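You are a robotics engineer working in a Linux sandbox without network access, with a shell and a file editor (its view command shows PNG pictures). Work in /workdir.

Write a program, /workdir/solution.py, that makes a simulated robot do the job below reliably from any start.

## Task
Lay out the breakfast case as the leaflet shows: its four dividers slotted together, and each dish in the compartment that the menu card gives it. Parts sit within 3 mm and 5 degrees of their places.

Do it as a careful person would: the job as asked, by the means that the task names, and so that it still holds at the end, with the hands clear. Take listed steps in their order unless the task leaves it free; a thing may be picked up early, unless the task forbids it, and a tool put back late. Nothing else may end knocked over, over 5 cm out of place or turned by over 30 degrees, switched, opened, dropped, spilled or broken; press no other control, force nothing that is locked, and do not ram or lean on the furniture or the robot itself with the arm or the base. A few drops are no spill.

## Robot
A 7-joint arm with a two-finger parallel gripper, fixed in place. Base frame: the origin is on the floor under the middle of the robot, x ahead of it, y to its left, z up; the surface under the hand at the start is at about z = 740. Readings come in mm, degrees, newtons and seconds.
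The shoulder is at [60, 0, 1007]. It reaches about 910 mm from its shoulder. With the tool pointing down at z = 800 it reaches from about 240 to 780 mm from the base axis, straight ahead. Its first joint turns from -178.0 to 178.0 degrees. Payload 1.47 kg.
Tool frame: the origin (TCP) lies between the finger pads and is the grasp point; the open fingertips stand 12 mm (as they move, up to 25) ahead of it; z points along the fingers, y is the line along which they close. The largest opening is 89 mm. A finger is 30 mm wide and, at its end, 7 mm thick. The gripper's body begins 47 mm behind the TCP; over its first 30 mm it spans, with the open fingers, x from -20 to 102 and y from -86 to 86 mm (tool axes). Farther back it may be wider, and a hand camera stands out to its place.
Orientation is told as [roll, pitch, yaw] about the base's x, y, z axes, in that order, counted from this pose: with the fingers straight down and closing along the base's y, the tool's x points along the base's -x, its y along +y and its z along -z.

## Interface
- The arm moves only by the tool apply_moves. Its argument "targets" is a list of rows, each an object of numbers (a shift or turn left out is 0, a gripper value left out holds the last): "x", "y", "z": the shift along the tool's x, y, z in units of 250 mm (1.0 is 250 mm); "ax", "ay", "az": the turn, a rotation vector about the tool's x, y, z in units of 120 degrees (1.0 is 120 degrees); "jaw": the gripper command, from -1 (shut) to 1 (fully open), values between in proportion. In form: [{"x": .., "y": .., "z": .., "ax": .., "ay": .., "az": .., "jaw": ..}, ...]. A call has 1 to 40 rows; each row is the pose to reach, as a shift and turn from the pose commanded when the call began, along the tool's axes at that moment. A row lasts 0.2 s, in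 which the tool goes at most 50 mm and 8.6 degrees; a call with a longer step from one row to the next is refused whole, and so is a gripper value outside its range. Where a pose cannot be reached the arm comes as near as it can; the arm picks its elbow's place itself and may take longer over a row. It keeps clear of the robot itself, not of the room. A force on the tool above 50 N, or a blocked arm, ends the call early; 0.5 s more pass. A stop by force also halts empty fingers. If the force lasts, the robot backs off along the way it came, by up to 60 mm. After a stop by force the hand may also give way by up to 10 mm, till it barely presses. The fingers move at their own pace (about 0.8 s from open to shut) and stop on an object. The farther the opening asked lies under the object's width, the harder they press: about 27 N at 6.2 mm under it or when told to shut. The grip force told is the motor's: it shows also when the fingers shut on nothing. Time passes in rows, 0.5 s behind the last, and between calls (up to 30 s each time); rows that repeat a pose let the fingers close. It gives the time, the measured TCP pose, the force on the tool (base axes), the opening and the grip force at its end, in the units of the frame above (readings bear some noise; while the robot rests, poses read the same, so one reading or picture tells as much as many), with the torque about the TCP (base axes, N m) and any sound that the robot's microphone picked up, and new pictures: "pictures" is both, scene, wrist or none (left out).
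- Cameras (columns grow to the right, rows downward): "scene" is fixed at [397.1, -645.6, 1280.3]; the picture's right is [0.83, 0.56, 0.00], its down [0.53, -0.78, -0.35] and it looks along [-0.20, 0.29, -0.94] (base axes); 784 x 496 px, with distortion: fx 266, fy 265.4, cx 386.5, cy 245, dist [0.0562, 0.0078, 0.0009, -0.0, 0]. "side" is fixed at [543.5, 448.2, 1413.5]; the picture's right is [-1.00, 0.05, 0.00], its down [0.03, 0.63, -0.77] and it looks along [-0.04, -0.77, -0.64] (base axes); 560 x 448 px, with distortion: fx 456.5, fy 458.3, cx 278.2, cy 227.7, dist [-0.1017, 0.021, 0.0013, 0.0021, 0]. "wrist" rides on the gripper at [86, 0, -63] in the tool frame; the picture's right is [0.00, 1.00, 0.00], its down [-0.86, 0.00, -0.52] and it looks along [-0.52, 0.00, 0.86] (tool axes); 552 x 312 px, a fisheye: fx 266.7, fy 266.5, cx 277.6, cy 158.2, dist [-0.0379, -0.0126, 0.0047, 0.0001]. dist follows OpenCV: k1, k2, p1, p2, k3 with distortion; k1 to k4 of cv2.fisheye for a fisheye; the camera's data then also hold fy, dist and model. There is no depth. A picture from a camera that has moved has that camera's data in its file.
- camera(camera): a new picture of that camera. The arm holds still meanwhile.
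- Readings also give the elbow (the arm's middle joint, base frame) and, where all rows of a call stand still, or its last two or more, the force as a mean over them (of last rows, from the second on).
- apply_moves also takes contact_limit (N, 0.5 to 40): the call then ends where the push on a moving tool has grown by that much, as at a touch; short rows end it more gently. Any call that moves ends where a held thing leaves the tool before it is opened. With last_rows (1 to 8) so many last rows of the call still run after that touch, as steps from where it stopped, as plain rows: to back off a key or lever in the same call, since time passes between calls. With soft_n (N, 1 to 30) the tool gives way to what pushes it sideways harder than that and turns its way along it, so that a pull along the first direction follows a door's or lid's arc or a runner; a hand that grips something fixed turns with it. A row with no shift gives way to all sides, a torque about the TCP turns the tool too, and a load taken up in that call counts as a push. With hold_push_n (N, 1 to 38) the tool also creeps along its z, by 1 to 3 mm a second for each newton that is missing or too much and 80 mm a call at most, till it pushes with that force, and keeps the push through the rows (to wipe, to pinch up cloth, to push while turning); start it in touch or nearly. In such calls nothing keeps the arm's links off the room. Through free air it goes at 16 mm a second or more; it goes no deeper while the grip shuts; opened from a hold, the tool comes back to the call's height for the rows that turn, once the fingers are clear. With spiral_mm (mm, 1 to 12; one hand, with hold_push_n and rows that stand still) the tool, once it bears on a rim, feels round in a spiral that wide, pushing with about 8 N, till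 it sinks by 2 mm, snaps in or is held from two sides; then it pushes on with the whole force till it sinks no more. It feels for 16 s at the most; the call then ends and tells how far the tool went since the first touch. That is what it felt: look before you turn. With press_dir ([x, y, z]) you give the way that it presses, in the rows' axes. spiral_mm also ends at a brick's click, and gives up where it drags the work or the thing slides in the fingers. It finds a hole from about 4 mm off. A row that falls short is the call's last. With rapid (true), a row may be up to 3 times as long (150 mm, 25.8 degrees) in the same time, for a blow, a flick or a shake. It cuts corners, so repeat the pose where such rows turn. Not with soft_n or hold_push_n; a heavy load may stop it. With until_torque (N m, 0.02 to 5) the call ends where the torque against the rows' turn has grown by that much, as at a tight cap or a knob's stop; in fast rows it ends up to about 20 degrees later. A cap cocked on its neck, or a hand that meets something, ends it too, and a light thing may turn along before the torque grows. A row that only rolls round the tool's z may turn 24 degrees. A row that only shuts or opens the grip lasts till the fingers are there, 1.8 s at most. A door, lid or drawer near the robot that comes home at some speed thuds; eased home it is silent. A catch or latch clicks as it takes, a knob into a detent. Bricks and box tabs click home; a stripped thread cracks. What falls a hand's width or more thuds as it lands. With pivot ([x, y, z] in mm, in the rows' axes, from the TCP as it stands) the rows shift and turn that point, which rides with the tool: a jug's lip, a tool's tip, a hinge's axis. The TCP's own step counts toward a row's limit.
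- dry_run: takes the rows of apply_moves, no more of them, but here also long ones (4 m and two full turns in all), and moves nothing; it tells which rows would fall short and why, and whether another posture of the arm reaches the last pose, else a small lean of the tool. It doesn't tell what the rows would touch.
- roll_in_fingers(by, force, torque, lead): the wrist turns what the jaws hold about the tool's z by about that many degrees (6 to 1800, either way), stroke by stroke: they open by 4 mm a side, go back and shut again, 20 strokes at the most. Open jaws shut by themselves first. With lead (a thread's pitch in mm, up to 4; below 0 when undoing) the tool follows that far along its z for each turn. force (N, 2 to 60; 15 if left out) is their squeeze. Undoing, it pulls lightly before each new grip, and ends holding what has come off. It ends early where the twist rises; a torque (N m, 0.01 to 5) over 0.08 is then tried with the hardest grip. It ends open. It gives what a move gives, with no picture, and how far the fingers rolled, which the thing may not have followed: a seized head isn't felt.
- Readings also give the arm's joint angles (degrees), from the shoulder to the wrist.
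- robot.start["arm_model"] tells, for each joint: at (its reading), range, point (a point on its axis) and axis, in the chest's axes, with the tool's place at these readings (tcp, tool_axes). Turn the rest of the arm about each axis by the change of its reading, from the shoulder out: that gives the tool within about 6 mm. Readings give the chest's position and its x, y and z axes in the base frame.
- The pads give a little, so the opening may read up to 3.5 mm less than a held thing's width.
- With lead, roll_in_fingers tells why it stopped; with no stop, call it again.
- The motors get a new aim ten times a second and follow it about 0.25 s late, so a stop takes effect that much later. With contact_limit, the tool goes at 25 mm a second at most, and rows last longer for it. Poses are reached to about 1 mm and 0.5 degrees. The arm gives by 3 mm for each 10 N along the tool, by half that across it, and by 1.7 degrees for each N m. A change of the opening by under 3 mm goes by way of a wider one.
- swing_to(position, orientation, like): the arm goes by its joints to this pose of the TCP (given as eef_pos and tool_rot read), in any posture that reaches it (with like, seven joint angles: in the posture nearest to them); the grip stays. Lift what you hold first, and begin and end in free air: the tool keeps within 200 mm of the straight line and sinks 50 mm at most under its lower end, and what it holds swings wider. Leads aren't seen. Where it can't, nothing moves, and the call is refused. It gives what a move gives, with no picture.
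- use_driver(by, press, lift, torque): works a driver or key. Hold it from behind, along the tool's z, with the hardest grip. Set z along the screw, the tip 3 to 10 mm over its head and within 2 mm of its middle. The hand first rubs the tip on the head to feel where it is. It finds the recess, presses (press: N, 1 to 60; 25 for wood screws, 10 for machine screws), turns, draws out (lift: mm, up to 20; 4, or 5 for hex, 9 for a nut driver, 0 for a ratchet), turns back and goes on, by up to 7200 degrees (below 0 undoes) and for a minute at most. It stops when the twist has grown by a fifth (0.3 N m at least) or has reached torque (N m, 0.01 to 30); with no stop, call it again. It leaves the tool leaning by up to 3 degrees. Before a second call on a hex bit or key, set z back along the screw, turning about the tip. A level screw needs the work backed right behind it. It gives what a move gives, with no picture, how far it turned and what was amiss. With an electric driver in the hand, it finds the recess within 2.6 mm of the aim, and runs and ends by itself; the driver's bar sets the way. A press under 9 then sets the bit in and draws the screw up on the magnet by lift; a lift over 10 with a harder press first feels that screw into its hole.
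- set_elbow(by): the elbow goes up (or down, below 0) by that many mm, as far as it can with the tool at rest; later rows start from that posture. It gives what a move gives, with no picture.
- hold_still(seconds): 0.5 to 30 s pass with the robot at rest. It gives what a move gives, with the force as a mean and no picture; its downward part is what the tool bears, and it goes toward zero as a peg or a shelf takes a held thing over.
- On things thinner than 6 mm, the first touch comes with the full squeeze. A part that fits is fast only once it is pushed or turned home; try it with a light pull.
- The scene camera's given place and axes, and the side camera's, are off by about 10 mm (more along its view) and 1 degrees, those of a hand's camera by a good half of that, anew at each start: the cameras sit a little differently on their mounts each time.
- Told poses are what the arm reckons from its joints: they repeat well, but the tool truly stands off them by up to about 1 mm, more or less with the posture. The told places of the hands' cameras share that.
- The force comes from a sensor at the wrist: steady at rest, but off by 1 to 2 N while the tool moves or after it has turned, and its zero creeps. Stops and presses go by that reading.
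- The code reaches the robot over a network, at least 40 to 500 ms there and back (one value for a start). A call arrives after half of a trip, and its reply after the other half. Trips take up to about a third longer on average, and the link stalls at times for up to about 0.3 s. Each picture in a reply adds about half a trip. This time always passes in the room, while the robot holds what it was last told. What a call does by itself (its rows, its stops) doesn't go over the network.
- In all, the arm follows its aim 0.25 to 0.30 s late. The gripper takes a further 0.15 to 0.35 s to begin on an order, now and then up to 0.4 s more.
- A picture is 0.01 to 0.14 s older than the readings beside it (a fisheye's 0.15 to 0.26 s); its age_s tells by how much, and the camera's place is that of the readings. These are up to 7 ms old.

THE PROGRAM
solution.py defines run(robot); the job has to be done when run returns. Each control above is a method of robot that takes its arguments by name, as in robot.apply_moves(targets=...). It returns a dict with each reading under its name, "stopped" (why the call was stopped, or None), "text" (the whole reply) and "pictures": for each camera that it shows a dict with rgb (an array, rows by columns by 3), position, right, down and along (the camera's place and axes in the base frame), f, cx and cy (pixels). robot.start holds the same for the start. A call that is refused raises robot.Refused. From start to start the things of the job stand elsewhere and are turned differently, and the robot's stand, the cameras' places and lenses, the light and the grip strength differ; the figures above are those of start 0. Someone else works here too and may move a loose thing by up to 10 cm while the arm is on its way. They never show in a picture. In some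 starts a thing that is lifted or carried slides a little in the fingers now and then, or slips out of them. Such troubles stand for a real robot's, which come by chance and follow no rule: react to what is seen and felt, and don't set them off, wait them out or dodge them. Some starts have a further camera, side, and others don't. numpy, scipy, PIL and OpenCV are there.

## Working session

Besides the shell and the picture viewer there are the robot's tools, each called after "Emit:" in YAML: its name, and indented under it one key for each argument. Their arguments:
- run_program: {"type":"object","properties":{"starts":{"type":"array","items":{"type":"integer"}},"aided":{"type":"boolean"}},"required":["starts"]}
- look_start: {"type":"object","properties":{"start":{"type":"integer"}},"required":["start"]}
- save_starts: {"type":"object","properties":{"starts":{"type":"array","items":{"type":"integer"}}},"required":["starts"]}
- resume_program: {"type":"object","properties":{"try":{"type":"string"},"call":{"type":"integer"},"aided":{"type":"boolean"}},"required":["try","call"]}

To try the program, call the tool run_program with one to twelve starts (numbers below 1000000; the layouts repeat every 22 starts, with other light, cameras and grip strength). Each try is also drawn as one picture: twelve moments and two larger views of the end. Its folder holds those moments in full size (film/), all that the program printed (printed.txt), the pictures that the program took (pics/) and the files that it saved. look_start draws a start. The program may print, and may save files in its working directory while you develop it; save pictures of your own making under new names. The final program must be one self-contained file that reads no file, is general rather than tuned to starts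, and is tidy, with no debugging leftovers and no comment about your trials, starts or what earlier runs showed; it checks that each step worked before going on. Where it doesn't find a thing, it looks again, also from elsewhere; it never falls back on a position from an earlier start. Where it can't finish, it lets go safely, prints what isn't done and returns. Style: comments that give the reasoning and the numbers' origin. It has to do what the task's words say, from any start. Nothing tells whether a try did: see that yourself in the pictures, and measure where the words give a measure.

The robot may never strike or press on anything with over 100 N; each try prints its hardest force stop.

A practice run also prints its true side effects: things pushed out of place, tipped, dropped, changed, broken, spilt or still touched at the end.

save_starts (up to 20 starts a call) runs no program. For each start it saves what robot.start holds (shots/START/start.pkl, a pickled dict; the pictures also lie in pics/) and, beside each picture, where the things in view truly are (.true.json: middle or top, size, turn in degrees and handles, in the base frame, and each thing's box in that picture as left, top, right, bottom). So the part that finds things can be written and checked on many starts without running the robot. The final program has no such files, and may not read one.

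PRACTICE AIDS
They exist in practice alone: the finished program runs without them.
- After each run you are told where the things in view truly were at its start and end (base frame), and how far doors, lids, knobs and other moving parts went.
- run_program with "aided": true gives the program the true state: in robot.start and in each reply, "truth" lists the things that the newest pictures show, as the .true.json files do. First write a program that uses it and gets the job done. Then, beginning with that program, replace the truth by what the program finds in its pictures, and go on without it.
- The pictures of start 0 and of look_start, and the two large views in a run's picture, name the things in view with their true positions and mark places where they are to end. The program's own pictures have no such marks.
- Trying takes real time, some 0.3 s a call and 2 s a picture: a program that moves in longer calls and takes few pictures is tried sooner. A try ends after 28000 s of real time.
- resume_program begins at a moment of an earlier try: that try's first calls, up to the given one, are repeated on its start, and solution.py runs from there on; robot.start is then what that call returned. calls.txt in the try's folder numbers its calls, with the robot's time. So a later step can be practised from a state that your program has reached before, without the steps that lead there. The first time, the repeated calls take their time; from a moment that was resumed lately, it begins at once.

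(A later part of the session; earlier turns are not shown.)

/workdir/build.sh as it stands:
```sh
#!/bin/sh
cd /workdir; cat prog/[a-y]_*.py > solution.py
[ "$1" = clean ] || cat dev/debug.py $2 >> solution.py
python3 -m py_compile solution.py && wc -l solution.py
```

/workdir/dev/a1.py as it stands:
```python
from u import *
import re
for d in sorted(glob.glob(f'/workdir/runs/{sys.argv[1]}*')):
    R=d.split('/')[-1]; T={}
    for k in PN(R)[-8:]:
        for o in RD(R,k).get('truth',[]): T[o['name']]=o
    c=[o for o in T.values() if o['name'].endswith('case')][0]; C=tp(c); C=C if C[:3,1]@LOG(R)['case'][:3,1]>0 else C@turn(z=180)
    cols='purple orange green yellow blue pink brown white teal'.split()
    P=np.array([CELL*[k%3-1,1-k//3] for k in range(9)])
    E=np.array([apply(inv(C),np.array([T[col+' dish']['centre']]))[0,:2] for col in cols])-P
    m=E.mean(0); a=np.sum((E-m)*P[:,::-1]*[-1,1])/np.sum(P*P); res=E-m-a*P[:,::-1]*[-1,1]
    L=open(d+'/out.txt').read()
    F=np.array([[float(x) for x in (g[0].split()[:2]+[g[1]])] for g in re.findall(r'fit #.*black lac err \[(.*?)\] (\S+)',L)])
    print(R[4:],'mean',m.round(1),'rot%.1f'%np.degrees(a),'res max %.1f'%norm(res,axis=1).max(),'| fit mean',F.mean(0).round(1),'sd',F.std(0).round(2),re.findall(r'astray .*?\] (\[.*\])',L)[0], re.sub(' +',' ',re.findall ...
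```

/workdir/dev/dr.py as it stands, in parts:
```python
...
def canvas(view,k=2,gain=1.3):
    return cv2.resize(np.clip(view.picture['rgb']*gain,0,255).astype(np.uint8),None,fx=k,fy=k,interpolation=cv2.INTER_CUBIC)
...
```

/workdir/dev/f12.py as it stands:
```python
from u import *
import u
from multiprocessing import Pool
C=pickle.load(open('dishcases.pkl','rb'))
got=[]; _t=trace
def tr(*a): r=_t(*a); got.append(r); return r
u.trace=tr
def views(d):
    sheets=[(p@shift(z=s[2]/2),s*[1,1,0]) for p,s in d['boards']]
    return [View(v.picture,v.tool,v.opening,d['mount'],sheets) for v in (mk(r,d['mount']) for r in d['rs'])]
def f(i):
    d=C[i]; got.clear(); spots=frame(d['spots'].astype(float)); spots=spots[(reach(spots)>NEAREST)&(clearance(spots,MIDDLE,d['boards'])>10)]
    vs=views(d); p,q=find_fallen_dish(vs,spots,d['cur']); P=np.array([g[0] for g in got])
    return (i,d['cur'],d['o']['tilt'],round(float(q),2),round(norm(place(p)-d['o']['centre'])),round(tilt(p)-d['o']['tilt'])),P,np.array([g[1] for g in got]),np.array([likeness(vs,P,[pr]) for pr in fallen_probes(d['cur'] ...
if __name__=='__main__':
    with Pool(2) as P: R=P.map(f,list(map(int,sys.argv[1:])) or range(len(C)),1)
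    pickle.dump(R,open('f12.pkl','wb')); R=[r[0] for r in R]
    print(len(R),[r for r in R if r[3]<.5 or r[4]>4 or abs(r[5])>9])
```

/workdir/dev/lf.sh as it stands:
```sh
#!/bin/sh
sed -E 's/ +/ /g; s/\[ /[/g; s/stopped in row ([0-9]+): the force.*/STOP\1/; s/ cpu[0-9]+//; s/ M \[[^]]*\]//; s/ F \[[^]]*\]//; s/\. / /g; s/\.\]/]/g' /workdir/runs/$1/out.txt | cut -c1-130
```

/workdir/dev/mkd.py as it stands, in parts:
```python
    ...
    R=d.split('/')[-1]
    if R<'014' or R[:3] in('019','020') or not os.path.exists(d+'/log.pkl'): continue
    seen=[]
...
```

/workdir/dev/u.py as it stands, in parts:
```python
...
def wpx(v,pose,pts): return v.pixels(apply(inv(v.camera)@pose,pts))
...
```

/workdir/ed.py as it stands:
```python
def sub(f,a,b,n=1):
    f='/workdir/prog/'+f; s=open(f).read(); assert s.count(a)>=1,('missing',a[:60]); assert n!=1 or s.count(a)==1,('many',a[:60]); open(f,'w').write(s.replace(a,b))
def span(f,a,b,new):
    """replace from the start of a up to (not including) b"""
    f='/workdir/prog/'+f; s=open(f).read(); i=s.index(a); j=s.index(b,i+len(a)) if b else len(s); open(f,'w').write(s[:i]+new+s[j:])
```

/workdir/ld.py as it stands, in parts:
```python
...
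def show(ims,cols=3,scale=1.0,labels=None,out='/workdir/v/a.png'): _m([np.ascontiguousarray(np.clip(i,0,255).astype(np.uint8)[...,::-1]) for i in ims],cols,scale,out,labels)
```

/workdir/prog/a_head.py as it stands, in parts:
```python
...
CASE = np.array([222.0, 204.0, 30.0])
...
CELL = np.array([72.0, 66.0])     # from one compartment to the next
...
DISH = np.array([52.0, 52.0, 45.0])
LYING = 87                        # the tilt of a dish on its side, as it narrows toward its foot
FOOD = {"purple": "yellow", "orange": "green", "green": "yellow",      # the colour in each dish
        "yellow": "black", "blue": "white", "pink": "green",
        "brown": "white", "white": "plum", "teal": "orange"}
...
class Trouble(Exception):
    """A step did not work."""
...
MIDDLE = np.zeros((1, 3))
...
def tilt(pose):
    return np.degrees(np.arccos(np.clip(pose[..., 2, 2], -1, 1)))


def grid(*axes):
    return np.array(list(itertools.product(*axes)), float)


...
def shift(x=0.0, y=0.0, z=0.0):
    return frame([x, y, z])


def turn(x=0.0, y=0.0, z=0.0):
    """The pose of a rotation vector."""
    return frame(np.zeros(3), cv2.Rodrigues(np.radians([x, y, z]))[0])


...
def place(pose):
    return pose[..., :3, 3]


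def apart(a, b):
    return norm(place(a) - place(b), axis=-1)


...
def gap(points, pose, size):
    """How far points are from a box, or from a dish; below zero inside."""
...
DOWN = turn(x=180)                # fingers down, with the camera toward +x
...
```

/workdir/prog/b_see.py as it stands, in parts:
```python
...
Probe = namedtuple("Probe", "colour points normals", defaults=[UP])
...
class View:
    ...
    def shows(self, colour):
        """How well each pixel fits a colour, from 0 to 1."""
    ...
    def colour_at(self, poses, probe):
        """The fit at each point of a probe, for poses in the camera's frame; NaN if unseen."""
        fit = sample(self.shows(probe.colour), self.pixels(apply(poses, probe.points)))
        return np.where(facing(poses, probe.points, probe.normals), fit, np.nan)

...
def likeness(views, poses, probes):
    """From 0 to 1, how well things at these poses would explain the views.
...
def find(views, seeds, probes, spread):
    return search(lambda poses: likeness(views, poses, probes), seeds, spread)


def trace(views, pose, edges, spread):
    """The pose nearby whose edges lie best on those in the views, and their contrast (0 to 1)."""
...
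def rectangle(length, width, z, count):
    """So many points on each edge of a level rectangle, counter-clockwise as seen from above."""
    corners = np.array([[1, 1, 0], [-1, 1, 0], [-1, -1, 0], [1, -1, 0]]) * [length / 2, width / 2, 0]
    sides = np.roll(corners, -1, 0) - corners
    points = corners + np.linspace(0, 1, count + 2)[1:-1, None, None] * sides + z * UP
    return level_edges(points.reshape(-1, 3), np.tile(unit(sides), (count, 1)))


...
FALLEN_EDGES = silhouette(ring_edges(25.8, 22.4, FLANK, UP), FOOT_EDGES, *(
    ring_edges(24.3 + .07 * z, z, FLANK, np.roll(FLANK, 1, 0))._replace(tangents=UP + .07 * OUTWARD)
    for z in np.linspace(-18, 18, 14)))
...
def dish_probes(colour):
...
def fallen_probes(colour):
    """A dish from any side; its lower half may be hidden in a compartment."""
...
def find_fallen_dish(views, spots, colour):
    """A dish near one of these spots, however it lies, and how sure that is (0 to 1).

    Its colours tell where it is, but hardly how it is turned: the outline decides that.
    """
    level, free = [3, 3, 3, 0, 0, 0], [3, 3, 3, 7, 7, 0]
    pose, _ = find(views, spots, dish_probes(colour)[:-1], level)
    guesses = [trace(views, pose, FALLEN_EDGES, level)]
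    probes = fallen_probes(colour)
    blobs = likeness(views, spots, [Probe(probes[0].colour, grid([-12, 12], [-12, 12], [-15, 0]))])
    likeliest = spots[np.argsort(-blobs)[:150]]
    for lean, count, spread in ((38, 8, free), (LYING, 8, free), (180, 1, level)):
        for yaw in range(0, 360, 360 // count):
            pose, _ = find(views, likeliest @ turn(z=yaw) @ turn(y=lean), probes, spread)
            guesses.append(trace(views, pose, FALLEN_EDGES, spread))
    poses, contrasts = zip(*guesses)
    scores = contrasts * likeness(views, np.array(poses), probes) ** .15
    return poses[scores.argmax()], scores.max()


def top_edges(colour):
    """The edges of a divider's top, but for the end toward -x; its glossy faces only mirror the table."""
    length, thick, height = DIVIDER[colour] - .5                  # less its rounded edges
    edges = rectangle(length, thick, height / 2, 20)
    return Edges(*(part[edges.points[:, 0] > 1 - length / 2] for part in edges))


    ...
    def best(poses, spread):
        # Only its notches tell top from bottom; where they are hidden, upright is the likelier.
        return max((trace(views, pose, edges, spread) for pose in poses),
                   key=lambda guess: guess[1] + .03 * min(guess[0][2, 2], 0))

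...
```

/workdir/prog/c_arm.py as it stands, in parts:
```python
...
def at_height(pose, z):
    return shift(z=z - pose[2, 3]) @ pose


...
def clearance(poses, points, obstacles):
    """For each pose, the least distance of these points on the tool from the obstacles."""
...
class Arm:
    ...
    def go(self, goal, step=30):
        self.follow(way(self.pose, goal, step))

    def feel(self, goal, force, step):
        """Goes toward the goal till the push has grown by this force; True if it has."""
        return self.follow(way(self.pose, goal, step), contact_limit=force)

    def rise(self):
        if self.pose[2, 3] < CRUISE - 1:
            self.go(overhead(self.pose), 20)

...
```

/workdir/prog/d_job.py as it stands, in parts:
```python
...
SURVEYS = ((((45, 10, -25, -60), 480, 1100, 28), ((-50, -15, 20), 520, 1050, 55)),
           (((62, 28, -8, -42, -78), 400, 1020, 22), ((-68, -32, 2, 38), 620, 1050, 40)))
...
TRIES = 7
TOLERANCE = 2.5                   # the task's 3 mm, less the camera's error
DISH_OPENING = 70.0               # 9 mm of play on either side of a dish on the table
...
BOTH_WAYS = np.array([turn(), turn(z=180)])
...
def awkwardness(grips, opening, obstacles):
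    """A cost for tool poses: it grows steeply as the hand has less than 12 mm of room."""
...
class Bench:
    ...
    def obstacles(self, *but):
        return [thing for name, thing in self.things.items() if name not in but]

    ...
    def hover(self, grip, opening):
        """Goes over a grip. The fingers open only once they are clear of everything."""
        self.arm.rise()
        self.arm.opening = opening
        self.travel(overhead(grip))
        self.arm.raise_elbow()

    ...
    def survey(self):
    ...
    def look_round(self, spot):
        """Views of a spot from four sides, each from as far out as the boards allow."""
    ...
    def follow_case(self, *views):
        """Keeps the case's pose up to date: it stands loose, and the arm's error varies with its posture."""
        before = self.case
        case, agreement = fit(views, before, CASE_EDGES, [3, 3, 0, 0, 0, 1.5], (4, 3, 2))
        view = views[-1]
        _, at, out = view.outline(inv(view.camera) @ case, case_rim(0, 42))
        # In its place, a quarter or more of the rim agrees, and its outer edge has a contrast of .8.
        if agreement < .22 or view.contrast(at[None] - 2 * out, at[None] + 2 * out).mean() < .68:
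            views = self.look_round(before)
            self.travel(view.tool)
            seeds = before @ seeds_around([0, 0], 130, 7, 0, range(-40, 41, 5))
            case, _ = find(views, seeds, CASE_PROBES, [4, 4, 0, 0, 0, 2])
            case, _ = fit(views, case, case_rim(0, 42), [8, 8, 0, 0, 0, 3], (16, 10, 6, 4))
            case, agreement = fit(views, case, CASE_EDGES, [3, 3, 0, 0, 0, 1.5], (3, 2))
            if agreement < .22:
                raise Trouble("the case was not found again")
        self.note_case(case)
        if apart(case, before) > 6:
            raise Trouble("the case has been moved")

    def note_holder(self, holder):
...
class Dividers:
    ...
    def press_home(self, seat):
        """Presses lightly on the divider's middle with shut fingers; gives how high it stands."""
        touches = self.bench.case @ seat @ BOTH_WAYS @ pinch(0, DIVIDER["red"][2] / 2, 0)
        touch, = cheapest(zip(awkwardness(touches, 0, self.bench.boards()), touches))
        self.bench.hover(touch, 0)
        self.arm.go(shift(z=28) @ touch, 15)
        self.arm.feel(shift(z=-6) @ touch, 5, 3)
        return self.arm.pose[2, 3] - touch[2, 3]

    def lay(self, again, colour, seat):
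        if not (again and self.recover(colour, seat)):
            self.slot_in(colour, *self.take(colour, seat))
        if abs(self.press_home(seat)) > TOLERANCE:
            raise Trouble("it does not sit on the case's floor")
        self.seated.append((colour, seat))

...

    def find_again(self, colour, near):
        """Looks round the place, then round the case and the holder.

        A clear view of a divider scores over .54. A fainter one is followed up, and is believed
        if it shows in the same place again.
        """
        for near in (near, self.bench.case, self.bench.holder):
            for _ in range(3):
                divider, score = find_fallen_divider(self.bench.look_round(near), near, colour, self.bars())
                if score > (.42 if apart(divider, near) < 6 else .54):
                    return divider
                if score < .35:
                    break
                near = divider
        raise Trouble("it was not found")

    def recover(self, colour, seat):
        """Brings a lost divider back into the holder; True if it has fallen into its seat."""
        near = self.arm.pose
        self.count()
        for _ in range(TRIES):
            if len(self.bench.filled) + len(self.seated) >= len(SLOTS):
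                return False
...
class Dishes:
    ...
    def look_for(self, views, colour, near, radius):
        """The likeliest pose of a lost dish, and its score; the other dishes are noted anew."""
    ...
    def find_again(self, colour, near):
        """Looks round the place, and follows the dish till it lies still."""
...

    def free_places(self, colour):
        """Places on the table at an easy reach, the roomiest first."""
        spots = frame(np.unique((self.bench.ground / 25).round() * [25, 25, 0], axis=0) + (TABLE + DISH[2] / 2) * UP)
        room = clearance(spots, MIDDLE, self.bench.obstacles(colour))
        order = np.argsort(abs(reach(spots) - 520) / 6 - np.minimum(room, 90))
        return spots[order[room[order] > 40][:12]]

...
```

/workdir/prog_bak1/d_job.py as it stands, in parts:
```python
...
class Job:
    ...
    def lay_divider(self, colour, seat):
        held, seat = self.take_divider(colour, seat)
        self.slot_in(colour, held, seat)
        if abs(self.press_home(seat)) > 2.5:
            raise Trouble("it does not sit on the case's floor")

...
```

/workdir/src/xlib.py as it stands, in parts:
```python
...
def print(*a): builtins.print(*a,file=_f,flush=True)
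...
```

```bash
cd /workdir && python3 - <<'E'
from ed import *
span('b_see.py','''    level, free = [3, 3, 3, 0, 0, 0]''','def top_edges','''    def best(guesses):
        poses, contrasts = zip(*guesses)
        scores = contrasts * likeness(views, np.array(poses), probes) ** .15
        return poses[scores.argmax()], scores.max()

    probes, level, free = fallen_probes(colour), [3, 3, 3, 0, 0, 0], [3, 3, 3, 7, 7, 0]
    pose, _ = find(views, spots, dish_probes(colour)[:-1], level)
    guesses = [trace(views, pose, FALLEN_EDGES, level)]
    blobs = likeness(views, spots, [Probe(probes[0].colour, grid([-12, 12], [-12, 12], [-15, 0]))])
    likeliest = spots[np.argsort(-blobs)[:150]]
    for lean, count, spread in ((38, 8, free), (LYING, 8, free), (180, 1, level)):
        for yaw in range(0, 360, 360 // count):
            pose, _ = find(views, likeliest @ turn(z=yaw) @ turn(y=lean), probes, spread)
            guesses.append(trace(views, pose, FALLEN_EDGES, spread))
    # End for end it has nearly the same outline, so the best guess is also tried that way round.
    return best([*guesses, trace(views, best(guesses)[0] @ turn(y=180), FALLEN_EDGES, free)])


''')
span('d_job.py','''    def find_again(self, colour, near):
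        """Looks round the place, and follows''','    def free_places','''    def find_again(self, colour, near):
        """Looks round the place, then all over the table, and follows the dish till it lies still.

        A clear view of a dish scores over .48; a fainter one has to show in the same place twice.
        """
        for widely in range(1 + len(SURVEYS)):
            if widely:
                self.bench.survey()
                near, _ = self.look_for(self.bench.views, colour, near, 500)
            for _ in range(TRIES):
                views = self.bench.look_round(near)
                dish, score = self.look_for(views, colour, near, 250)
                if score < .42:
                    break
                standing = score > .48 and tilt(dish) < 10 and apart(at_height(near, dish[2, 3]), dish) < 80
                if standing or apart(dish, near) < 3:
                    self.things[colour] = dish, DISH
                    return views, dish
                near = dish
        raise Trouble("it was not found at rest")

''')
E
cd dev && python3 p2.py | tail -3; python3 p4.py | tail -3; cd .. && ./build.sh dbg dev/drop2.py
```

```text
013_start85 t87 r705 c321 o70 tw-24>1 p30>10 l87 0s | t87 r493 c213 o70 tw-56>-81 p-10>60 l17 0s | t87 r680 c55 o70 tw-83>-40 p60>-20 l7 0s | t180 r705 c608 o70 tw158>101 p-20>60 l100 0s | t87 r482 c303 o70 tw79>-1 p10>10 l87 0s | t87 r445 c108 o70 tw-94>-81 p-20>60 l7 0s | t180 r489 c512 o70 tw83>101 p-20>60 l100 0s | t180 r842 c889 o70 tw-29>-40 p50>-20 l110 0s | t87 r699 c332 o70 tw-40>-1 p40>10 l87 0s | t87 r580 c363 o70 tw-10>-1 p-0>10 l87 0s | t87 r749 c300 o70 tw3>0 p10>10 l87 0s | t87 r420 c138 o59 tw-15>-81 p-20>60 l7 0s | t87 r511 c69 o70 tw-118>-81 p-20>60 l7 0s | t87 r582 c447 o59 tw17>1 p-10>10 l87 0s | t180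 r605 c613 o70 tw64>-81 p-20>60 l100 0s | t87 r365 c57 o70 tw-112>-81 p-20>60 l7 0s | t180 r431 c509 o70 tw-4>-81 p-20>60 l100 0s | t87 r714 c269 o59 tw129>101 p-10>60 l17 0s | t180 r649 c511 o70 tw-71>-81 p-20>60 l100 0s | t87 r463 c229 o59 tw-118>-40 p60>-20 l7 0s
013_start86 t180 r371 c511 o70 tw70>101 p-20>60 l100 0s | t87 r284 c110 o59 tw-70>-81 p-20>60 l7 0s | t87 r603 c58 o70 tw118>101 p-20>60 l7 0s | t180 r547 c510 o70 tw50>101 p-20>60 l100 0s | t87 r443 c142 o59 tw123>101 p-20>60 l7 0s | t87 r692 c110 o70 tw-76>-81 p-10>60 l17 0s | t87 r212 c56 o70 tw-95>-81 p-20>60 l7 0s | t87 r456 c53 o70 tw46>-81 p-20>60 l7 0s | t87 r744 c248 o70 tw63>20 p50>-20 l17 0s | t87 r793 c305 o70 tw-19>0 p20>10 l87 0s | t180 r578 c510 o70 tw47>101 p-20>60 l100 0s | t180 r670 c511 o70 tw-67>101 p-20>60 l100 0s | t180 r549 c510 o70 tw-54>101 p-20>60 l100 0s | t180 r588 c513 o70 tw95>101 p-20>60 l100 0s | t87 r629 c347 o70 tw-23>0 p0>10 l87 0s | t87 r593 c300 o70 tw8>-20 p10>10 l87 0s | t87 r573 c81 o70 tw118>101 p-20>60 l7 0s | t180 r466 c509 o70 tw9>101 p-20>60 l100 0s | t87 r563 c60 o70 tw-142>-81 p-20>60 l7 0s | t87 r328 c62 o70 tw80>101 p-20>60 l7 0s
015_start88 t180 r399 c511 o70 tw-66>-100 p-20>60 l100 0s | t87 r798 c305 o70 tw9>-0 p20>10 l87 0s | t180 r683 c511 o70 tw-77>-100 p-20>60 l100 0s | t180 r636 c547 o70 tw123>-100 p-20>60 l100 0s | t87 r499 c300 o70 tw25>0 p10>10 l87 0s | t87 r305 c55 o70 tw-89>-101 p-20>60 l7 0s | t87 r563 c233 o59 tw-125>-101 p-20>60 l7 0s | t87 r527 c68 o70 tw-93>-101 p-20>60 l7 0s | t87 r413 c55 o70 tw-83>-101 p-20>60 l7 0s | t87 r683 c109 o70 tw56>-101 p-10>60 l17 0s | t87 r349 c251 o70 tw14>-101 p-10>60 l17 0s | t180 r641 c511 o70 tw-65>-100 p-20>60 l100 0s | t180 r333 c509 o70 tw-1>-100 p-20>60 l100 0s | t180 r589 c509 o70 tw-4>-100 p-20>60 l100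 0s | t87 r320 c116 o59 tw-74>-101 p-20>60 l7 0s | t87 r616 c157 o59 tw-17>-101 p-10>60 l17 0s | t87 r616 c52 o70 tw15>-101 p-20>60 l7 0s | t180 r598 c545 o70 tw120>-100 p-20>60 l100 0s | t87 r318 c300 o70 tw4>-20 p10>10 l87 0s | t87 r622 c53 o70 tw-55>-101 p-20>60 l7 0s
20: spA pA pA pA spA A
21: pA pA pA pA A
1 432
1698 solution.py
```

Emit:
run_program:
  starts: [118,119,120,121,122,124]
  aided: true

```text
start 118: the program ran to its end; ended at 1198 s after 515 calls; force stops 0; side effects: none; picture: runs/021_start118/film.png
truly, at the start (base frame, mm): black lacquer breakfast case middle [505.0, 66.0, 755.0], turned 93.0 degrees; long red divider middle [571.0, 324.0, 761.0], turned -85.0 degrees; short black divider middle [674.0, 332.0, 761.0], turned -85.0 degrees; long red divider middle [623.0, 328.0, 761.0], turned -85.0 degrees; short black divider middle [726.0, 337.0, 761.0], turned -85.0 degrees; brown dish middle [590.0, -222.0, 762.0], turned -85.0 degrees; white dish middle [709.0, -215.0, 762.0], turned -121.0 degrees; teal dish middle [414.0, 303.0, 762.0], turned -155.0 degrees; yellow dish middle [527.0, -364.0, 762.0], turned -107.0 degrees; blue dish middle [786.0, -15.0, 762.0], turned 86.0 degrees; pink dish middle [676.0, -322.0, 762.0], turned -156.0 degrees; purple dish middle [490.0, -162.0, 762.0], turned -11.0 degrees; orange dish middle [685.0, 4.0, 762.0], turned 38.0 degrees; green dish middle [610.0, -103.0, 762.0], turned 23.0 degrees
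truly, at the end (base frame, mm): black lacquer breakfast case middle [505.0, 66.0, 755.0], turned 93.0 degrees; long red divider middle [538.0, 68.0, 761.0], turned -87.0 degrees; short black divider middle [507.0, 30.0, 761.0], turned -177.0 degrees; long red divider middle [472.0, 64.0, 761.0], turned -87.0 degrees; short black divider middle [503.0, 101.0, 761.0], turned -177.0 degrees; brown dish middle [435.0, 134.0, 770.0], turned -65.0 degrees; white dish middle [440.0, 61.0, 770.0], turned -139.0 degrees; teal dish middle [443.0, -10.0, 770.0], turned 169.0 degrees; yellow dish middle [501.0, 138.0, 770.0], turned 75.0 degrees; blue dish middle [505.0, 66.0, 770.0], turned 51.0 degrees; pink dish middle [509.0, -7.0, 770.0], turned -126.0 degrees; purple dish middle [567.0, 139.0, 770.0], turned 58.0 degrees; orange dish middle [571.0, 69.0, 770.0], turned -94.0 degrees; green dish middle [574.0, -3.0, 770.0], turned 29.0 degrees; divider holder middle [649.0, 330.0, 748.0], turned -85.0 degrees
front long divider: DROP
left short divider: DROP
orange dish: DROP
purple dish: DROP
yellow dish: DROP
teal dish: DROP
The breakfast case is laid out.

start 119: the program ran to its end; ended at 1799 s after 678 calls; force stops 0; side effects: none; picture: runs/021_start119/film.png
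truly, at the start (base frame, mm): black lacquer breakfast case middle [572.0, -394.0, 755.0], turned -137.0 degrees; long red divider middle [736.0, -133.0, 761.0], turned -167.0 degrees; short black divider middle [759.0, -235.0, 761.0], turned -167.0 degrees; long red divider middle [747.0, -184.0, 761.0], turned -167.0 degrees; short black divider middle [771.0, -285.0, 761.0], turned -167.0 degrees; brown dish middle [147.0, -457.0, 762.0], turned -177.0 degrees; white dish middle [229.0, -326.0, 762.0], turned 53.0 degrees; teal dish middle [444.0, -632.0, 762.0], turned 142.0 degrees; yellow dish middle [339.0, -679.0, 762.0], turned 53.0 degrees; blue dish middle [373.0, -462.0, 762.0], turned -70.0 degrees; pink dish middle [336.0, -536.0, 762.0], turned 135.0 degrees; purple dish middle [191.0, -549.0, 762.0], turned 110.0 degrees; orange dish middle [433.0, -301.0, 762.0], turned 127.0 degrees; green dish middle [230.0, -638.0, 762.0], turned -68.0 degrees
truly, at the end (base frame, mm): black lacquer breakfast case middle [572.0, -394.0, 755.0], turned -137.0 degrees; long red divider middle [595.0, -418.0, 761.0], turned -137.0 degrees; short black divider middle [546.0, -419.0, 761.0], turned -47.0 degrees; long red divider middle [550.0, -370.0, 761.0], turned -137.0 degrees; short black divider middle [599.0, -369.0, 761.0], turned 133.0 degrees; brown dish middle [580.0, -297.0, 770.0], turned 56.0 degrees; white dish middle [528.0, -347.0, 770.0], turned 95.0 degrees; teal dish middle [475.0, -395.0, 770.0], turned 160.0 degrees; yellow dish middle [624.0, -346.0, 770.0], turned 107.0 degrees; blue dish middle [571.0, -395.0, 770.0], turned -100.0 degrees; pink dish middle [521.0, -445.0, 770.0], turned -49.0 degrees; purple dish middle [671.0, -394.0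, 770.0], turned -172.0 degrees; orange dish middle [617.0, -443.0, 770.0], turned 163.0 degrees; green dish middle [564.0, -492.0, 770.0], turned -46.0 degrees; divider holder middle [753.0, -209.0, 748.0], turned -167.0 degrees; leaflet middle [774.0, -531.0, 873.0], turned -135.0 degrees
front long divider: DROP
right short divider: DROP
green dish: DROP
pink dish: DROP
white dish: DROP
brown dish: DROP
The breakfast case is laid out.

start 120: the program ran to its end; ended at 1395 s after 658 calls; force stops 0; side effects: none; picture: runs/021_start120/film.png
truly, at the start (base frame, mm): black lacquer breakfast case middle [626.0, 84.0, 755.0], turned -82.0 degrees; long red divider middle [447.0, 367.0, 761.0], turned -91.0 degrees; short black divider middle [551.0, 366.0, 761.0], turned -91.0 degrees; long red divider middle [499.0, 367.0, 761.0], turned -91.0 degrees; short black divider middle [603.0, 366.0, 761.0], turned -91.0 degrees; brown dish middle [608.0, -270.0, 762.0], turned -92.0 degrees; white dish middle [688.0, -396.0, 762.0], turned 3.0 degrees; teal dish middle [388.0, -40.0, 762.0], turned 28.0 degrees; yellow dish middle [594.0, -405.0, 762.0], turned -175.0 degrees; blue dish middle [448.0, -138.0, 762.0], turned -152.0 degrees; pink dish middle [533.0, -215.0, 762.0], turned -161.0 degrees; purple dish middle [509.0, -297.0, 762.0], turned -164.0 degrees; orange dish middle [607.0, -119.0, 762.0], turned 29.0 degrees; green dish middle [722.0, -130.0, 762.0], turned 47.0 degrees; divider holder middle [525.0, 367.0, 748.0], turned -91.0 degrees
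truly, at the end (base frame, mm): black lacquer breakfast case middle [626.0, 83.0, 755.0], turned -82.0 degrees; long red divider middle [658.0, 87.0, 761.0], turned -82.0 degrees; short black divider middle [630.0, 48.0, 761.0], turned -174.0 degrees; long red divider middle [593.0, 79.0, 761.0], turned -82.0 degrees; short black divider middle [621.0, 119.0, 761.0], turned -174.0 degrees; brown dish middle [552.0, 146.0, 770.0], turned -21.0 degrees; white dish middle [561.0, 76.0, 770.0], turned 140.0 degrees; teal dish middle [570.0, 4.0, 770.0], turned 34.0 degrees; yellow dish middle [617.0, 156.0, 770.0], turned -81.0 degrees; blue dish middle [627.0, 84.0, 770.0], turned -86.0 degrees; pink dish middle [635.0, 12.0, 770.0], turned -161.0 degrees; purple dish middle [682.0, 163.0, 770.0], turned -74.0 degrees; orange dish middle [692.0, 93.0, 770.0], turned 95.0 degrees; green dish middle [700.0, 21.0, 770.0], turned -162.0 degrees; leaflet middle [866.0, 162.0, 873.0], turned -87.0 degrees; divider holder middle [525.0, 367.0, 748.0], turned -91.0 degrees
back long divider: DROP
left short divider: DROP
left short divider: it slipped out of the fingers
green dish: DROP
pink dish: DROP
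pink dish: the fingers did not shut on it
pink dish: the fingers did not shut on it
yellow dish: DROP
white dish: DROP
The breakfast case is laid out.

start 121: the program ran to its end; ended at 1184 s after 528 calls; force stops 0; side effects: none; picture: runs/021_start121/film.png
truly, at the start (base frame, mm): black lacquer breakfast case middle [570.0, 56.0, 755.0], turned 179.0 degrees; long red divider middle [595.0, 325.0, 761.0], turned -113.0 degrees; short black divider middle [691.0, 285.0, 761.0], turned -113.0 degrees; long red divider middle [643.0, 305.0, 761.0], turned -113.0 degrees; short black divider middle [739.0, 265.0, 761.0], turned -113.0 degrees; brown dish middle [408.0, -246.0, 762.0], turned 106.0 degrees; white dish middle [709.0, -171.0, 762.0], turned -114.0 degrees; teal dish middle [502.0, -159.0, 762.0], turned -17.0 degrees; yellow dish middle [698.0, -415.0, 762.0], turned -58.0 degrees; blue dish middle [607.0, -279.0, 762.0], turned 72.0 degrees; pink dish middle [686.0, -329.0, 762.0], turned 174.0 degrees; purple dish middle [454.0, -329.0, 762.0], turned -19.0 degrees; orange dish middle [586.0, -105.0, 762.0], turned 9.0 degrees; green dish middle [625.0, -192.0, 762.0], turned -110.0 degrees
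truly, at the end (base frame, mm): black lacquer breakfast case middle [570.0, 56.0, 755.0], turned 179.0 degrees; long red divider middle [571.0, 89.0, 761.0], turned 179.0 degrees; short black divider middle [606.0, 56.0, 761.0], turned -91.0 degrees; long red divider middle [570.0, 23.0, 761.0], turned 179.0 degrees; short black divider middle [535.0, 57.0, 761.0], turned -91.0 degrees; brown dish middle [497.0, -8.0, 770.0], turned 88.0 degrees; white dish middle [569.0, -9.0, 770.0], turned -48.0 degrees; teal dish middle [640.0, -11.0, 770.0], turned 55.0 degrees; yellow dish middle [499.0, 57.0, 770.0], turned 103.0 degrees; blue dish middle [571.0, 56.0, 770.0], turned 129.0 degrees; pink dish middle [642.0, 55.0, 770.0], turned -96.0 degrees; purple dish middle [500.0, 124.0, 770.0], turned -145.0 degrees; orange dish middle [572.0, 122.0, 770.0], turned 33.0 degrees; green dish middle [643.0, 120.0, 770.0], turned -85.0 degrees; divider holder middle [667.0, 295.0, 748.0], turned -113.0 degrees; leaflet middle [914.0, 127.0, 873.0], turned -90.0 degrees
back long divider: DROP
right short divider: DROP
green dish: DROP
orange dish: DROP
purple dish: DROP
blue dish: DROP
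The breakfast case is laid out.

start 122: the program ran to its end; ended at 1286 s after 624 calls; force stops 0; side effects: none; picture: runs/021_start122/film.png
truly, at the start (base frame, mm): black lacquer breakfast case middle [617.0, 139.0, 755.0], turned 11.0 degrees; long red divider middle [499.0, 399.0, 761.0], turned -92.0 degrees; short black divider middle [603.0, 396.0, 761.0], turned -92.0 degrees; long red divider middle [551.0, 397.0, 761.0], turned -92.0 degrees; short black divider middle [655.0, 394.0, 761.0], turned -92.0 degrees; brown dish middle [581.0, -186.0, 762.0], turned -34.0 degrees; white dish middle [696.0, -72.0, 762.0], turned 95.0 degrees; teal dish middle [406.0, 189.0, 762.0], turned 25.0 degrees; yellow dish middle [711.0, -201.0, 762.0], turned -98.0 degrees; blue dish middle [662.0, -311.0, 762.0], turned 69.0 degrees; pink dish middle [612.0, -81.0, 762.0], turned -132.0 degrees; purple dish middle [383.0, -156.0, 762.0], turned -63.0 degrees; orange dish middle [489.0, -48.0, 762.0], turned -176.0 degrees; green dish middle [368.0, 12.0, 762.0], turned 155.0 degrees; divider holder middle [577.0, 396.0, 748.0], turned -92.0 degrees
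truly, at the end (base frame, mm): black lacquer breakfast case middle [617.0, 139.0, 755.0], turned 11.0 degrees; long red divider middle [612.0, 171.0, 761.0], turned -169.0 degrees; short black divider middle [653.0, 145.0, 761.0], turned -79.0 degrees; long red divider middle [624.0, 107.0, 761.0], turned 11.0 degrees; short black divider middle [582.0, 132.0, 761.0], turned -79.0 degrees; brown dish middle [559.0, 61.0, 770.0], turned -59.0 degrees; white dish middle [630.0, 74.0, 770.0], turned 78.0 degrees; teal dish middle [701.0, 88.0, 770.0], turned -54.0 degrees; yellow dish middle [547.0, 125.0, 770.0], turned -168.0 degrees; blue dish middle [617.0, 139.0, 770.0], turned 57.0 degrees; pink dish middle [688.0, 153.0, 770.0], turned -60.0 degrees; purple dish middle [535.0, 189.0, 770.0], turned -15.0 degrees; orange dish middle [605.0, 203.0, 770.0], turned -152.0 degrees; green dish middle [676.0, 217.0, 770.0], turned 172.0 degrees; divider holder middle [576.0, 397.0, 748.0], turned -92.0 degrees; leaflet middle [883.0, 179.0, 873.0], turned -92.0 degrees
front long divider: DROP
right short divider: DROP
green dish: DROP
pink dish: it slipped out of the fingers
yellow dish: DROP
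teal dish: it slipped out of the fingers
white dish: DROP
brown dish: DROP
The breakfast case is laid out.

start 124: the program ran to its end; ended at 3413 s after 1458 calls; force stops 0; side effects: none; picture: runs/021_start124/film.png
truly, at the start (base frame, mm): black lacquer breakfast case middle [628.0, 119.0, 755.0], turned -1.0 degrees; long red divider middle [480.0, 382.0, 761.0], turned -67.0 degrees; short black divider middle [576.0, 421.0, 761.0], turned -67.0 degrees; long red divider middle [528.0, 402.0, 761.0], turned -67.0 degrees; short black divider middle [624.0, 441.0, 761.0], turned -67.0 degrees; brown dish middle [636.0, -92.0, 762.0], turned -76.0 degrees; white dish middle [404.0, -280.0, 762.0], turned -173.0 degrees; teal dish middle [718.0, -157.0, 762.0], turned -173.0 degrees; yellow dish middle [296.0, -94.0, 762.0], turned 162.0 degrees; blue dish middle [395.0, -99.0, 762.0], turned -68.0 degrees; pink dish middle [486.0, -64.0, 762.0], turned -30.0 degrees; purple dish middle [548.0, -212.0, 762.0], turned 122.0 degrees; orange dish middle [428.0, 118.0, 762.0], turned 43.0 degrees; green dish middle [680.0, -279.0, 762.0], turned 12.0 degrees; divider holder middle [552.0, 411.0, 748.0], turned -67.0 degrees; leaflet middle [854.0, 186.0, 873.0], turned -90.0 degrees
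truly, at the end (base frame, mm): black lacquer breakfast case middle [627.0, 119.0, 755.0], turned -1.0 degrees; long red divider middle [628.0, 152.0, 761.0], turned 179.0 degrees; short black divider middle [663.0, 118.0, 761.0], turned -91.0 degrees; long red divider middle [627.0, 85.0, 761.0], turned 179.0 degrees; short black divider middle [592.0, 120.0, 761.0], turned 89.0 degrees; brown dish middle [554.0, 56.0, 770.0], turned -25.0 degrees; white dish middle [543.0, -42.0, 765.0], turned -103.0 degrees; teal dish middle [698.0, 52.0, 770.0], turned -107.0 degrees; yellow dish middle [555.0, 121.0, 770.0], turned -124.0 degrees; blue dish middle [628.0, 118.0, 770.0], turned -110.0 degrees; pink dish middle [700.0, 117.0, 770.0], turned 30.0 degrees; purple dish middle [558.0, 186.0, 770.0], turned 164.0 degrees; orange dish middle [629.0, 184.0, 770.0], turned 43.0 degrees; green dish middle [701.0, 182.0, 770.0], turned 84.0 degrees
back long divider: DROP
left short divider: DROP
blue dish: DROP
yellow dish: DROP
white dish: DROP
white dish: the camera cannot get there
white dish: the camera cannot get there
white dish: it was not found at rest
white dish: the camera cannot get there
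white dish: the camera cannot get there
white dish: the camera cannot get there
brown dish: DROP
white dish: it was not found at rest
white dish: it was not found at rest
white dish: it was not found at rest
white dish: it was not found at rest
white dish: it was not found at rest
white dish: it was not found at rest
white dish: it was not found at rest
Not done: white dish
```

```bash
cd /workdir/dev; grep -h astray ../runs/019*/out.txt ../runs/021*/out.txt | cut -c10-; ./lf.sh 021_start124 | grep -v "^ find \|^ trace\|^ fit\|look_round\|let_go" | awk '/recover white/&&!n{n=NR} n&&NR<n+30'; python3 a1.py 021 | tail -12
```

```text
[] [0.2, 1.3, 1.2, 0.3, 1.7, 1.4, 0.9, 0.7, 0.7]
[] [0.4, 0.3, 0.1, 0.4, 0.5, 0.1, 0.5, 0.9, 0.7]
[] [0.8, 0.3, 0.4, 0.5, 0.4, 0.5, 0.2, 0.8, 0.4]
[] [0.4, 0.5, 0.7, 0.5, 0.4, 1.0, 0.4, 1.0, 0.8]
[] [1.8, 1.4, 1.0, 0.4, 1.0, 1.2, 0.8, 0.3, 0.4]
[] [0.4, 0.6, 0.8, 0.8, 0.5, 0.5, 0.6, 1.0, 0.2]
[] [0.2, 1.4, 1.0, 0.2, 0.9, 0.2, 1.0, 1.6, 0.7]
[] [1.2, 0.8, 0.4, 0.9, 0.5, 0.8, 0.3, 0.9, 0.7]
[] [0.4, 0.3, 0.3, 0.8, 0.6, 1.0, 0.0, 0.5, 0.6]
[] [0.5, 0.7, 0.6, 1.1, 0.9, 0.4, 0.6, 0.2, 0.4]
[] [0.5, 0.4, 0.5, 0.3, 0.7, 0.2, 0.8, 0.5, 0.5]
[] [0.4, 0.4, 0.9, 0.1, 0.7, 0.6, 1.1, 0.4, 0.7]
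[] [2.1, 0.3, 0.9, 0.4, 0.4, 0.4, 0.4, 0.9, 0.2]
[] [0.6, 0.3, 0.3, 0.8, 1.0, 1.9, 0.1, 1.1, 0.2]
[] [0.3, 0.7, 0.7, 1.1, 0.7, 0.2, 0.8, 0.9, 0.7]
[] [0.6, 0.1, 0.6, 1.5, 0.7, 0.2, 0.2, 0.5, 0.2]
[] [0.9, 0.5, 0.6, 0.6, 0.2, 0.5, 0.4, 0.6, 0.4]
['white'] [0.5, 1.0, 1.1, 1.0, 0.8, 0.4, 0.3, 399.6, 1.0]
recover white #411 [0, 552, 865, 52, 0, 0]
 find_fallen_dish #422 [549 -54 766] t89 q0.53 white dis err [-1.1 0.3 0.2] tilt 87
 find_fallen_dish #431 [307 -108 829] t106 q0.32 
survey #431 [-13, 445, 930, 129, 0, 0]
 find_fallen_dish #450 [548 -54 768] t89 q0.58 white dis err [-2.9 0.3 0.7] tilt 87
 find_fallen_dish #460 [318 -113 836] t104 q0.33 
survey #460 [-13, 445, 930, 129, 0, 0]
 find_fallen_dish #475 [1028 -199 824] t117 q0.30 
lay white #475 [20, 520, 1050, 0, 0, 55]
recover white #475 [20, 520, 1050, 0, 0, 55]
 find_fallen_dish #486 [548 -55 765] t88 q0.51 white dis err [0.4 -1.1 1 ] tilt 87
 find_fallen_dish #496 [313 -114 835] t104 q0.32 
survey #496 [0, 445, 930, -129, 0, 0]
 find_fallen_dish #515 [548 -54 768] t87 q0.57 white dis err [-2.5 -0.1 0.8] tilt 87
 find_fallen_dish #525 [311 -102 832] t103 q0.33 
survey #525 [-13, 445, 930, 129, 0, 0]
 find_fallen_dish #540 [1018 -200 823] t54 q0.32 
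 find_fallen_dish #546 [1012 -445 801] t80 q0.51 
lay white #546 [-15, 690, 930, 132, 0, 0]
recover white #546 [-15, 690, 930, 132, 0, 0]
 find_fallen_dish #556 [545 -47 762] t57 q0.46 white dis err [-1.4 -1.3 -7.8] tilt 87
 find_fallen_dish #565 [315 -114 835] t102 q0.34 
survey #565 [-12, 441, 930, 129, 0, 0]
 find_fallen_dish #584 [548 -54 767] t87 q0.58 white dis err [-2.5 0.2 0.9] tilt 87
 find_fallen_dish #594 [310 -118 834] t110 q0.31 
survey #594 [-13, 445, 930, 129, 0, 0]
 find_fallen_dish #609 [234 -306 817] t79 q0.23 
 find_fallen_dish #619 [191 -559 822] t127 q0.24 
 TROUBLE in recover it was not found at rest
lay white #619 [-70, 306, 930, 126, 0, 0]
start118 mean [ 0.8 -0. ] rot-0.0 res max 1.6 | fit mean [ 0.4 -0.8  0.1] sd [0.28 0.25 0.12] [2.1, 0.3, 0.9, 0.4, 0.4, 0.4, 0.4, 0.9, 0.2] [ 0.4 -0.7 0. ] 0.1
start119 mean [0.4 0.9] rot-0.0 res max 1.7 | fit mean [ 0.4  0.4 -0.1] sd [0.27 0.46 0.11] [0.6, 0.3, 0.3, 0.8, 1.0, 1.9, 0.1, 1.1, 0.2] [0.5 0.3 0. ] -0.2
start120 mean [-0.8  0.3] rot-0.7 res max 1.0 | fit mean [-0.6 -0.2 -0.4] sd [0.42 0.28 0.18] [0.3, 0.7, 0.7, 1.1, 0.7, 0.2, 0.8, 0.9, 0.7] [-0. -0.3 0. ] -0.4
start121 mean [0.3 0.2] rot-0.2 res max 1.0 | fit mean [ 0.3  0.1 -0.3] sd [0.23 0.35 0.16] [0.6, 0.1, 0.6, 1.5, 0.7, 0.2, 0.2, 0.5, 0.2] [0.1 0.1 0. ] -0.3
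start122 mean [ 0.5 -0.3] rot-0.0 res max 1.1 | fit mean [ 0.  -1.5 -0.4] sd [0.16 0.46 0.11] [0.9, 0.5, 0.6, 0.6, 0.2, 0.5, 0.4, 0.6, 0.4] [ 0. -1.2 0. ] -0.4
start124 mean [ -8.4 -10.9] rot-5.9 res max 108.0 | fit mean [ 0.2 -0.6 -0.7] sd [0.46 0.44 0.18] [0.5, 1.0, 1.1, 1.0, 0.8, 0.4, 0.3, 399.6, 1.0] [-0.4 -0.6 0. ] -0.7
```

```bash
cd /workdir/dev; sed -i "s/R\[:3\] in('019','020')/R[:3] in('019','020')/" mkd.py; python3 mkd.py; cat > f15.py <<'E'
from f12 import *
ims=[];lab=[];seen=set()
for i,d in enumerate(C):
    if d['cur']!='white' or d['o']['tilt']<30 or d['id'][0] in seen: continue
    seen.add(d['id'][0])
    for v in views(d)[::2]:
        c=tuple(map(float,wpx(v,shift(*d['o']['centre']),MIDDLE)[0]))
        m=np.uint8(np.nan_to_num(v.shows('china'))*255)[...,None].repeat(3,2)
        ims.append(np.hstack([cv2.getRectSubPix(x,(180,150),c) for x in (canvas(v,1,1.1),m)])); lab.append('%d %s'%(i,d['id'][0]))
show(ims,4,1,lab); print([i for i,d in enumerate(C) if d['cur']=='white'])
E
python3 f15.py
```

```text
211
[7, 15, 24, 33, 42, 50, 69, 70, 87, 94, 95, 96, 122, 123, 129, 130, 157, 180, 197, 203, 204, 209, 210]
```

View /workdir/v/a.png

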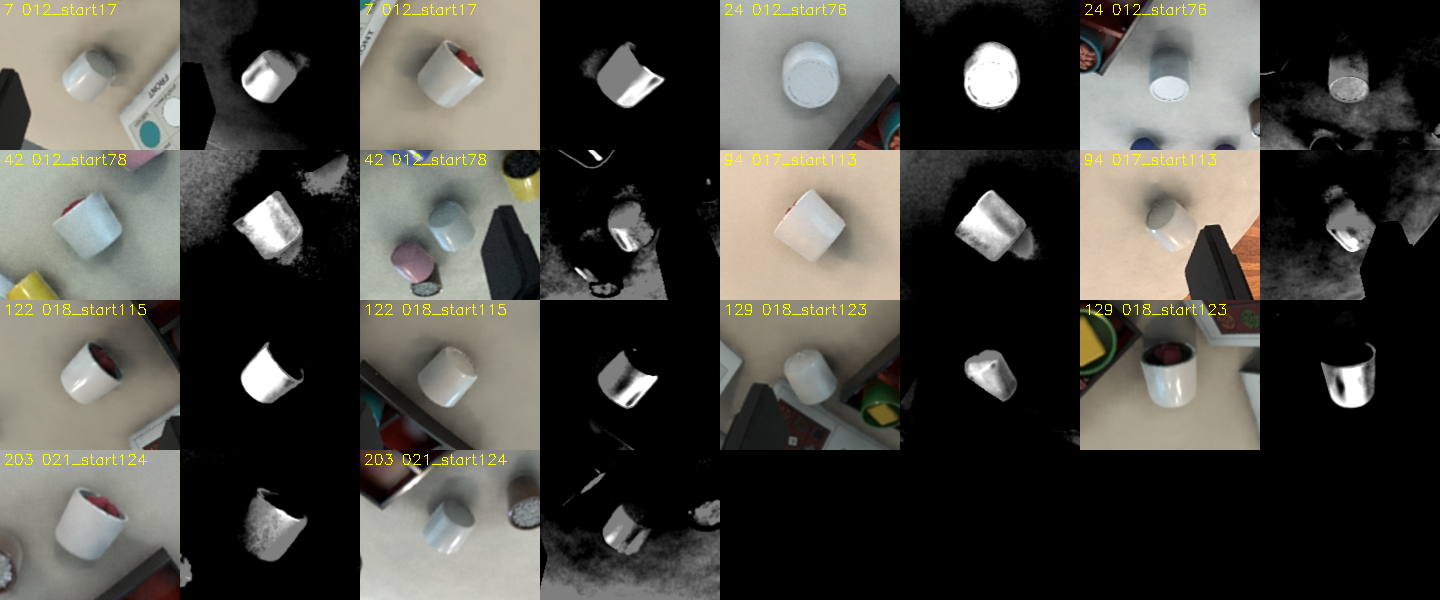

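```bash
cd /workdir && python3 - <<'E'
from ed import *
sub('b_see.py','''    blobs = likeness(views, spots, [Probe(probes[0].colour, grid([-12, 12], [-12, 12], [-15, 0]))])
    likeliest = spots[np.argsort(-blobs)[:150]]
''','''    # The likeliest spots are those that show the glaze in the most views.
    core = Probe(probes[0].colour, grid([-12, 12], [-12, 12], [-15, 0]))
    votes = sum(np.nansum(view.colour_at(inv(view.camera) @ spots, core), 1) ** .5 for view in views)
    likeliest = spots[np.argsort(-votes)[:150]]
''')
sub('d_job.py','TOLERANCE = 2.5 ','TOLERANCE = 2.0 ')
sub('d_job.py','if abs(self.press_home(seat)) > TOLERANCE:','if abs(self.press_home(seat)) > 2.5:')
E
cd dev; grep -h -A6 press_home ../runs/019*/out.txt ../runs/021*/out.txt | grep -e '->' | awk '{printf $2" "}'; timeout 578 python3 f12.py
```

```text
0.0 -0.2 -0.2 -0.1 -0.2 -0.2 -0.2 -0.1 0.0 -0.3 -0.3 -0.3 -0.4 -0.4 -0.1 -0.4 -0.2 0.0 -0.2 -0.1 -0.5 -0.4 -0.3 -0.3 -0.4 -0.3 -0.3 -0.5 0.2 -0.1 -0.1 0.1 -0.9 -1.2 -1.0 -1.0 -0.3 -0.3 -0.5 -0.4 0.0 0.1 0.0 0.4 -0.1 -0.2 -0.1 0.0 -0.5 -0.5 -0.4 -0.4 -0.2 -0.2 -0.2 -0.1 -0.3 -0.3 -0.3 -0.4 0.1 0.0 0.0 0.0 0.1 0.1 0.2 0.0 -0.2 -0.1 -0.1 -0.2 211 [(24, 'white', 180, 0.41, 6, -84), (29, 'pink', 87, 0.43, 12, 28), (70, 'white', 0, 0.55, 5, 0), (94, 'white', 87, 0.49, 1, -6), (130, 'white', 87, 0.49, 5, -3), (133, 'green', 0, 0.59, 3, 10), (138, 'pink', 180, 0.47, 1, 0), (139, 'pink', 180, 0.46, 0, 0), (182, 'green', 87, 0.66, 3, -10)]
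```

```bash
cd /workdir && python3 - <<'E'
from ed import *
sub('d_job.py','''        if abs(self.press_home(seat)) > 2.5:
            raise Trouble("it does not sit on the case's floor")
''','''        self.press_home(seat)
''')
sub('d_job.py','''with shut fingers; gives how high it stands."""''','''with shut fingers, and feels how high it stands."""''')
sub('d_job.py','''        self.arm.feel(shift(z=-6) @ touch, 5, 3)
        return self.arm.pose[2, 3] - touch[2, 3]
''','''        if not self.arm.feel(shift(z=-6) @ touch, 5, 3) or self.arm.pose[2, 3] > touch[2, 3] + TOLERANCE:
            raise Trouble("it does not sit on the case's floor")
''')
sub('d_job.py','''        if apart(case, before) > 6:
            raise Trouble("the case has been moved")
''','''        if apart(case @ shift(*CELL), before @ shift(*CELL)) > 6 or apart(case, before) > 6:
            for colour in FOOD:
                dish, _ = self.things[colour]
                if gap(place(dish)[None], before, CASE)[0] < 5:
                    self.things[colour] = case @ inv(before) @ dish, DISH
            raise Trouble("the case has been moved")
''')
E
cat > dev/push.py <<'E'

# practice: shove the case and the holder behind the program's back
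_rng = np.random.default_rng(); _K = {'k': 0}
def _shove(b, pose, size, z):
    best = None
    for yaw in range(0, 360, 90):
        side = pose @ turn(z=yaw); half = size[yaw // 90 % 2] / 2; off = _rng.uniform(-25, 25); far = _rng.uniform(25, 45)
        if clearance(side @ shift(-far), rectangle(*(size[:2] if yaw % 180 == 0 else size[1::-1]), 0, 8).points, [t for t in b.obstacles() if apart(t[0], pose) > 125]) < 8: continue
        for g in at_height(side @ shift(half + 28, off), z) @ BOTH_WAYS @ DOWN:
            c = awkwardness(np.array([g, shift(z=60) @ g, shift(*-side[:3, 0] * (far + 13)) @ g]), 0, [t for t in b.obstacles() if apart(t[0], pose) > 20]).sum()
            if best is None or c < best[0]: best = c, g, shift(*-side[:3, 0] * (far + 13)) @ g
    if best is None or best[0] > 200: print('no shove'); return
    b.hover(best[1], 0); b.arm.go(best[1], 10); b.arm.go(best[2], 5); b.arm.go(best[1], 10); b.arm.rise(); print('SHOVED', size[0])
def _arm(cls):
    lay = cls.lay
    def g(self, again, *a):
        if not again:
            k = _K['k']; _K['k'] += 1; b = self.bench
            if k == 1: _shove(b, b.holder @ turn(z=0), np.array([300., 200, 16]), 770)
            if k in (2, 8): _shove(b, b.case, CASE, 775)
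        return lay(self, again, *a)
    cls.lay = g
_arm(Dividers); _arm(Dishes)
E
sed -i 's/    for yaw in range(0, 360, 90):/    for yaw in (90, 270) if size[0] == 300 else range(0, 360, 90):/; s/np.array(\[300., 200, 16\])/np.array([209., 200, 16])/; s/size\[0\] == 300/size[0] == 209/' dev/push.py; ./build.sh dbg dev/push.py
```

```text
1696 solution.py
```

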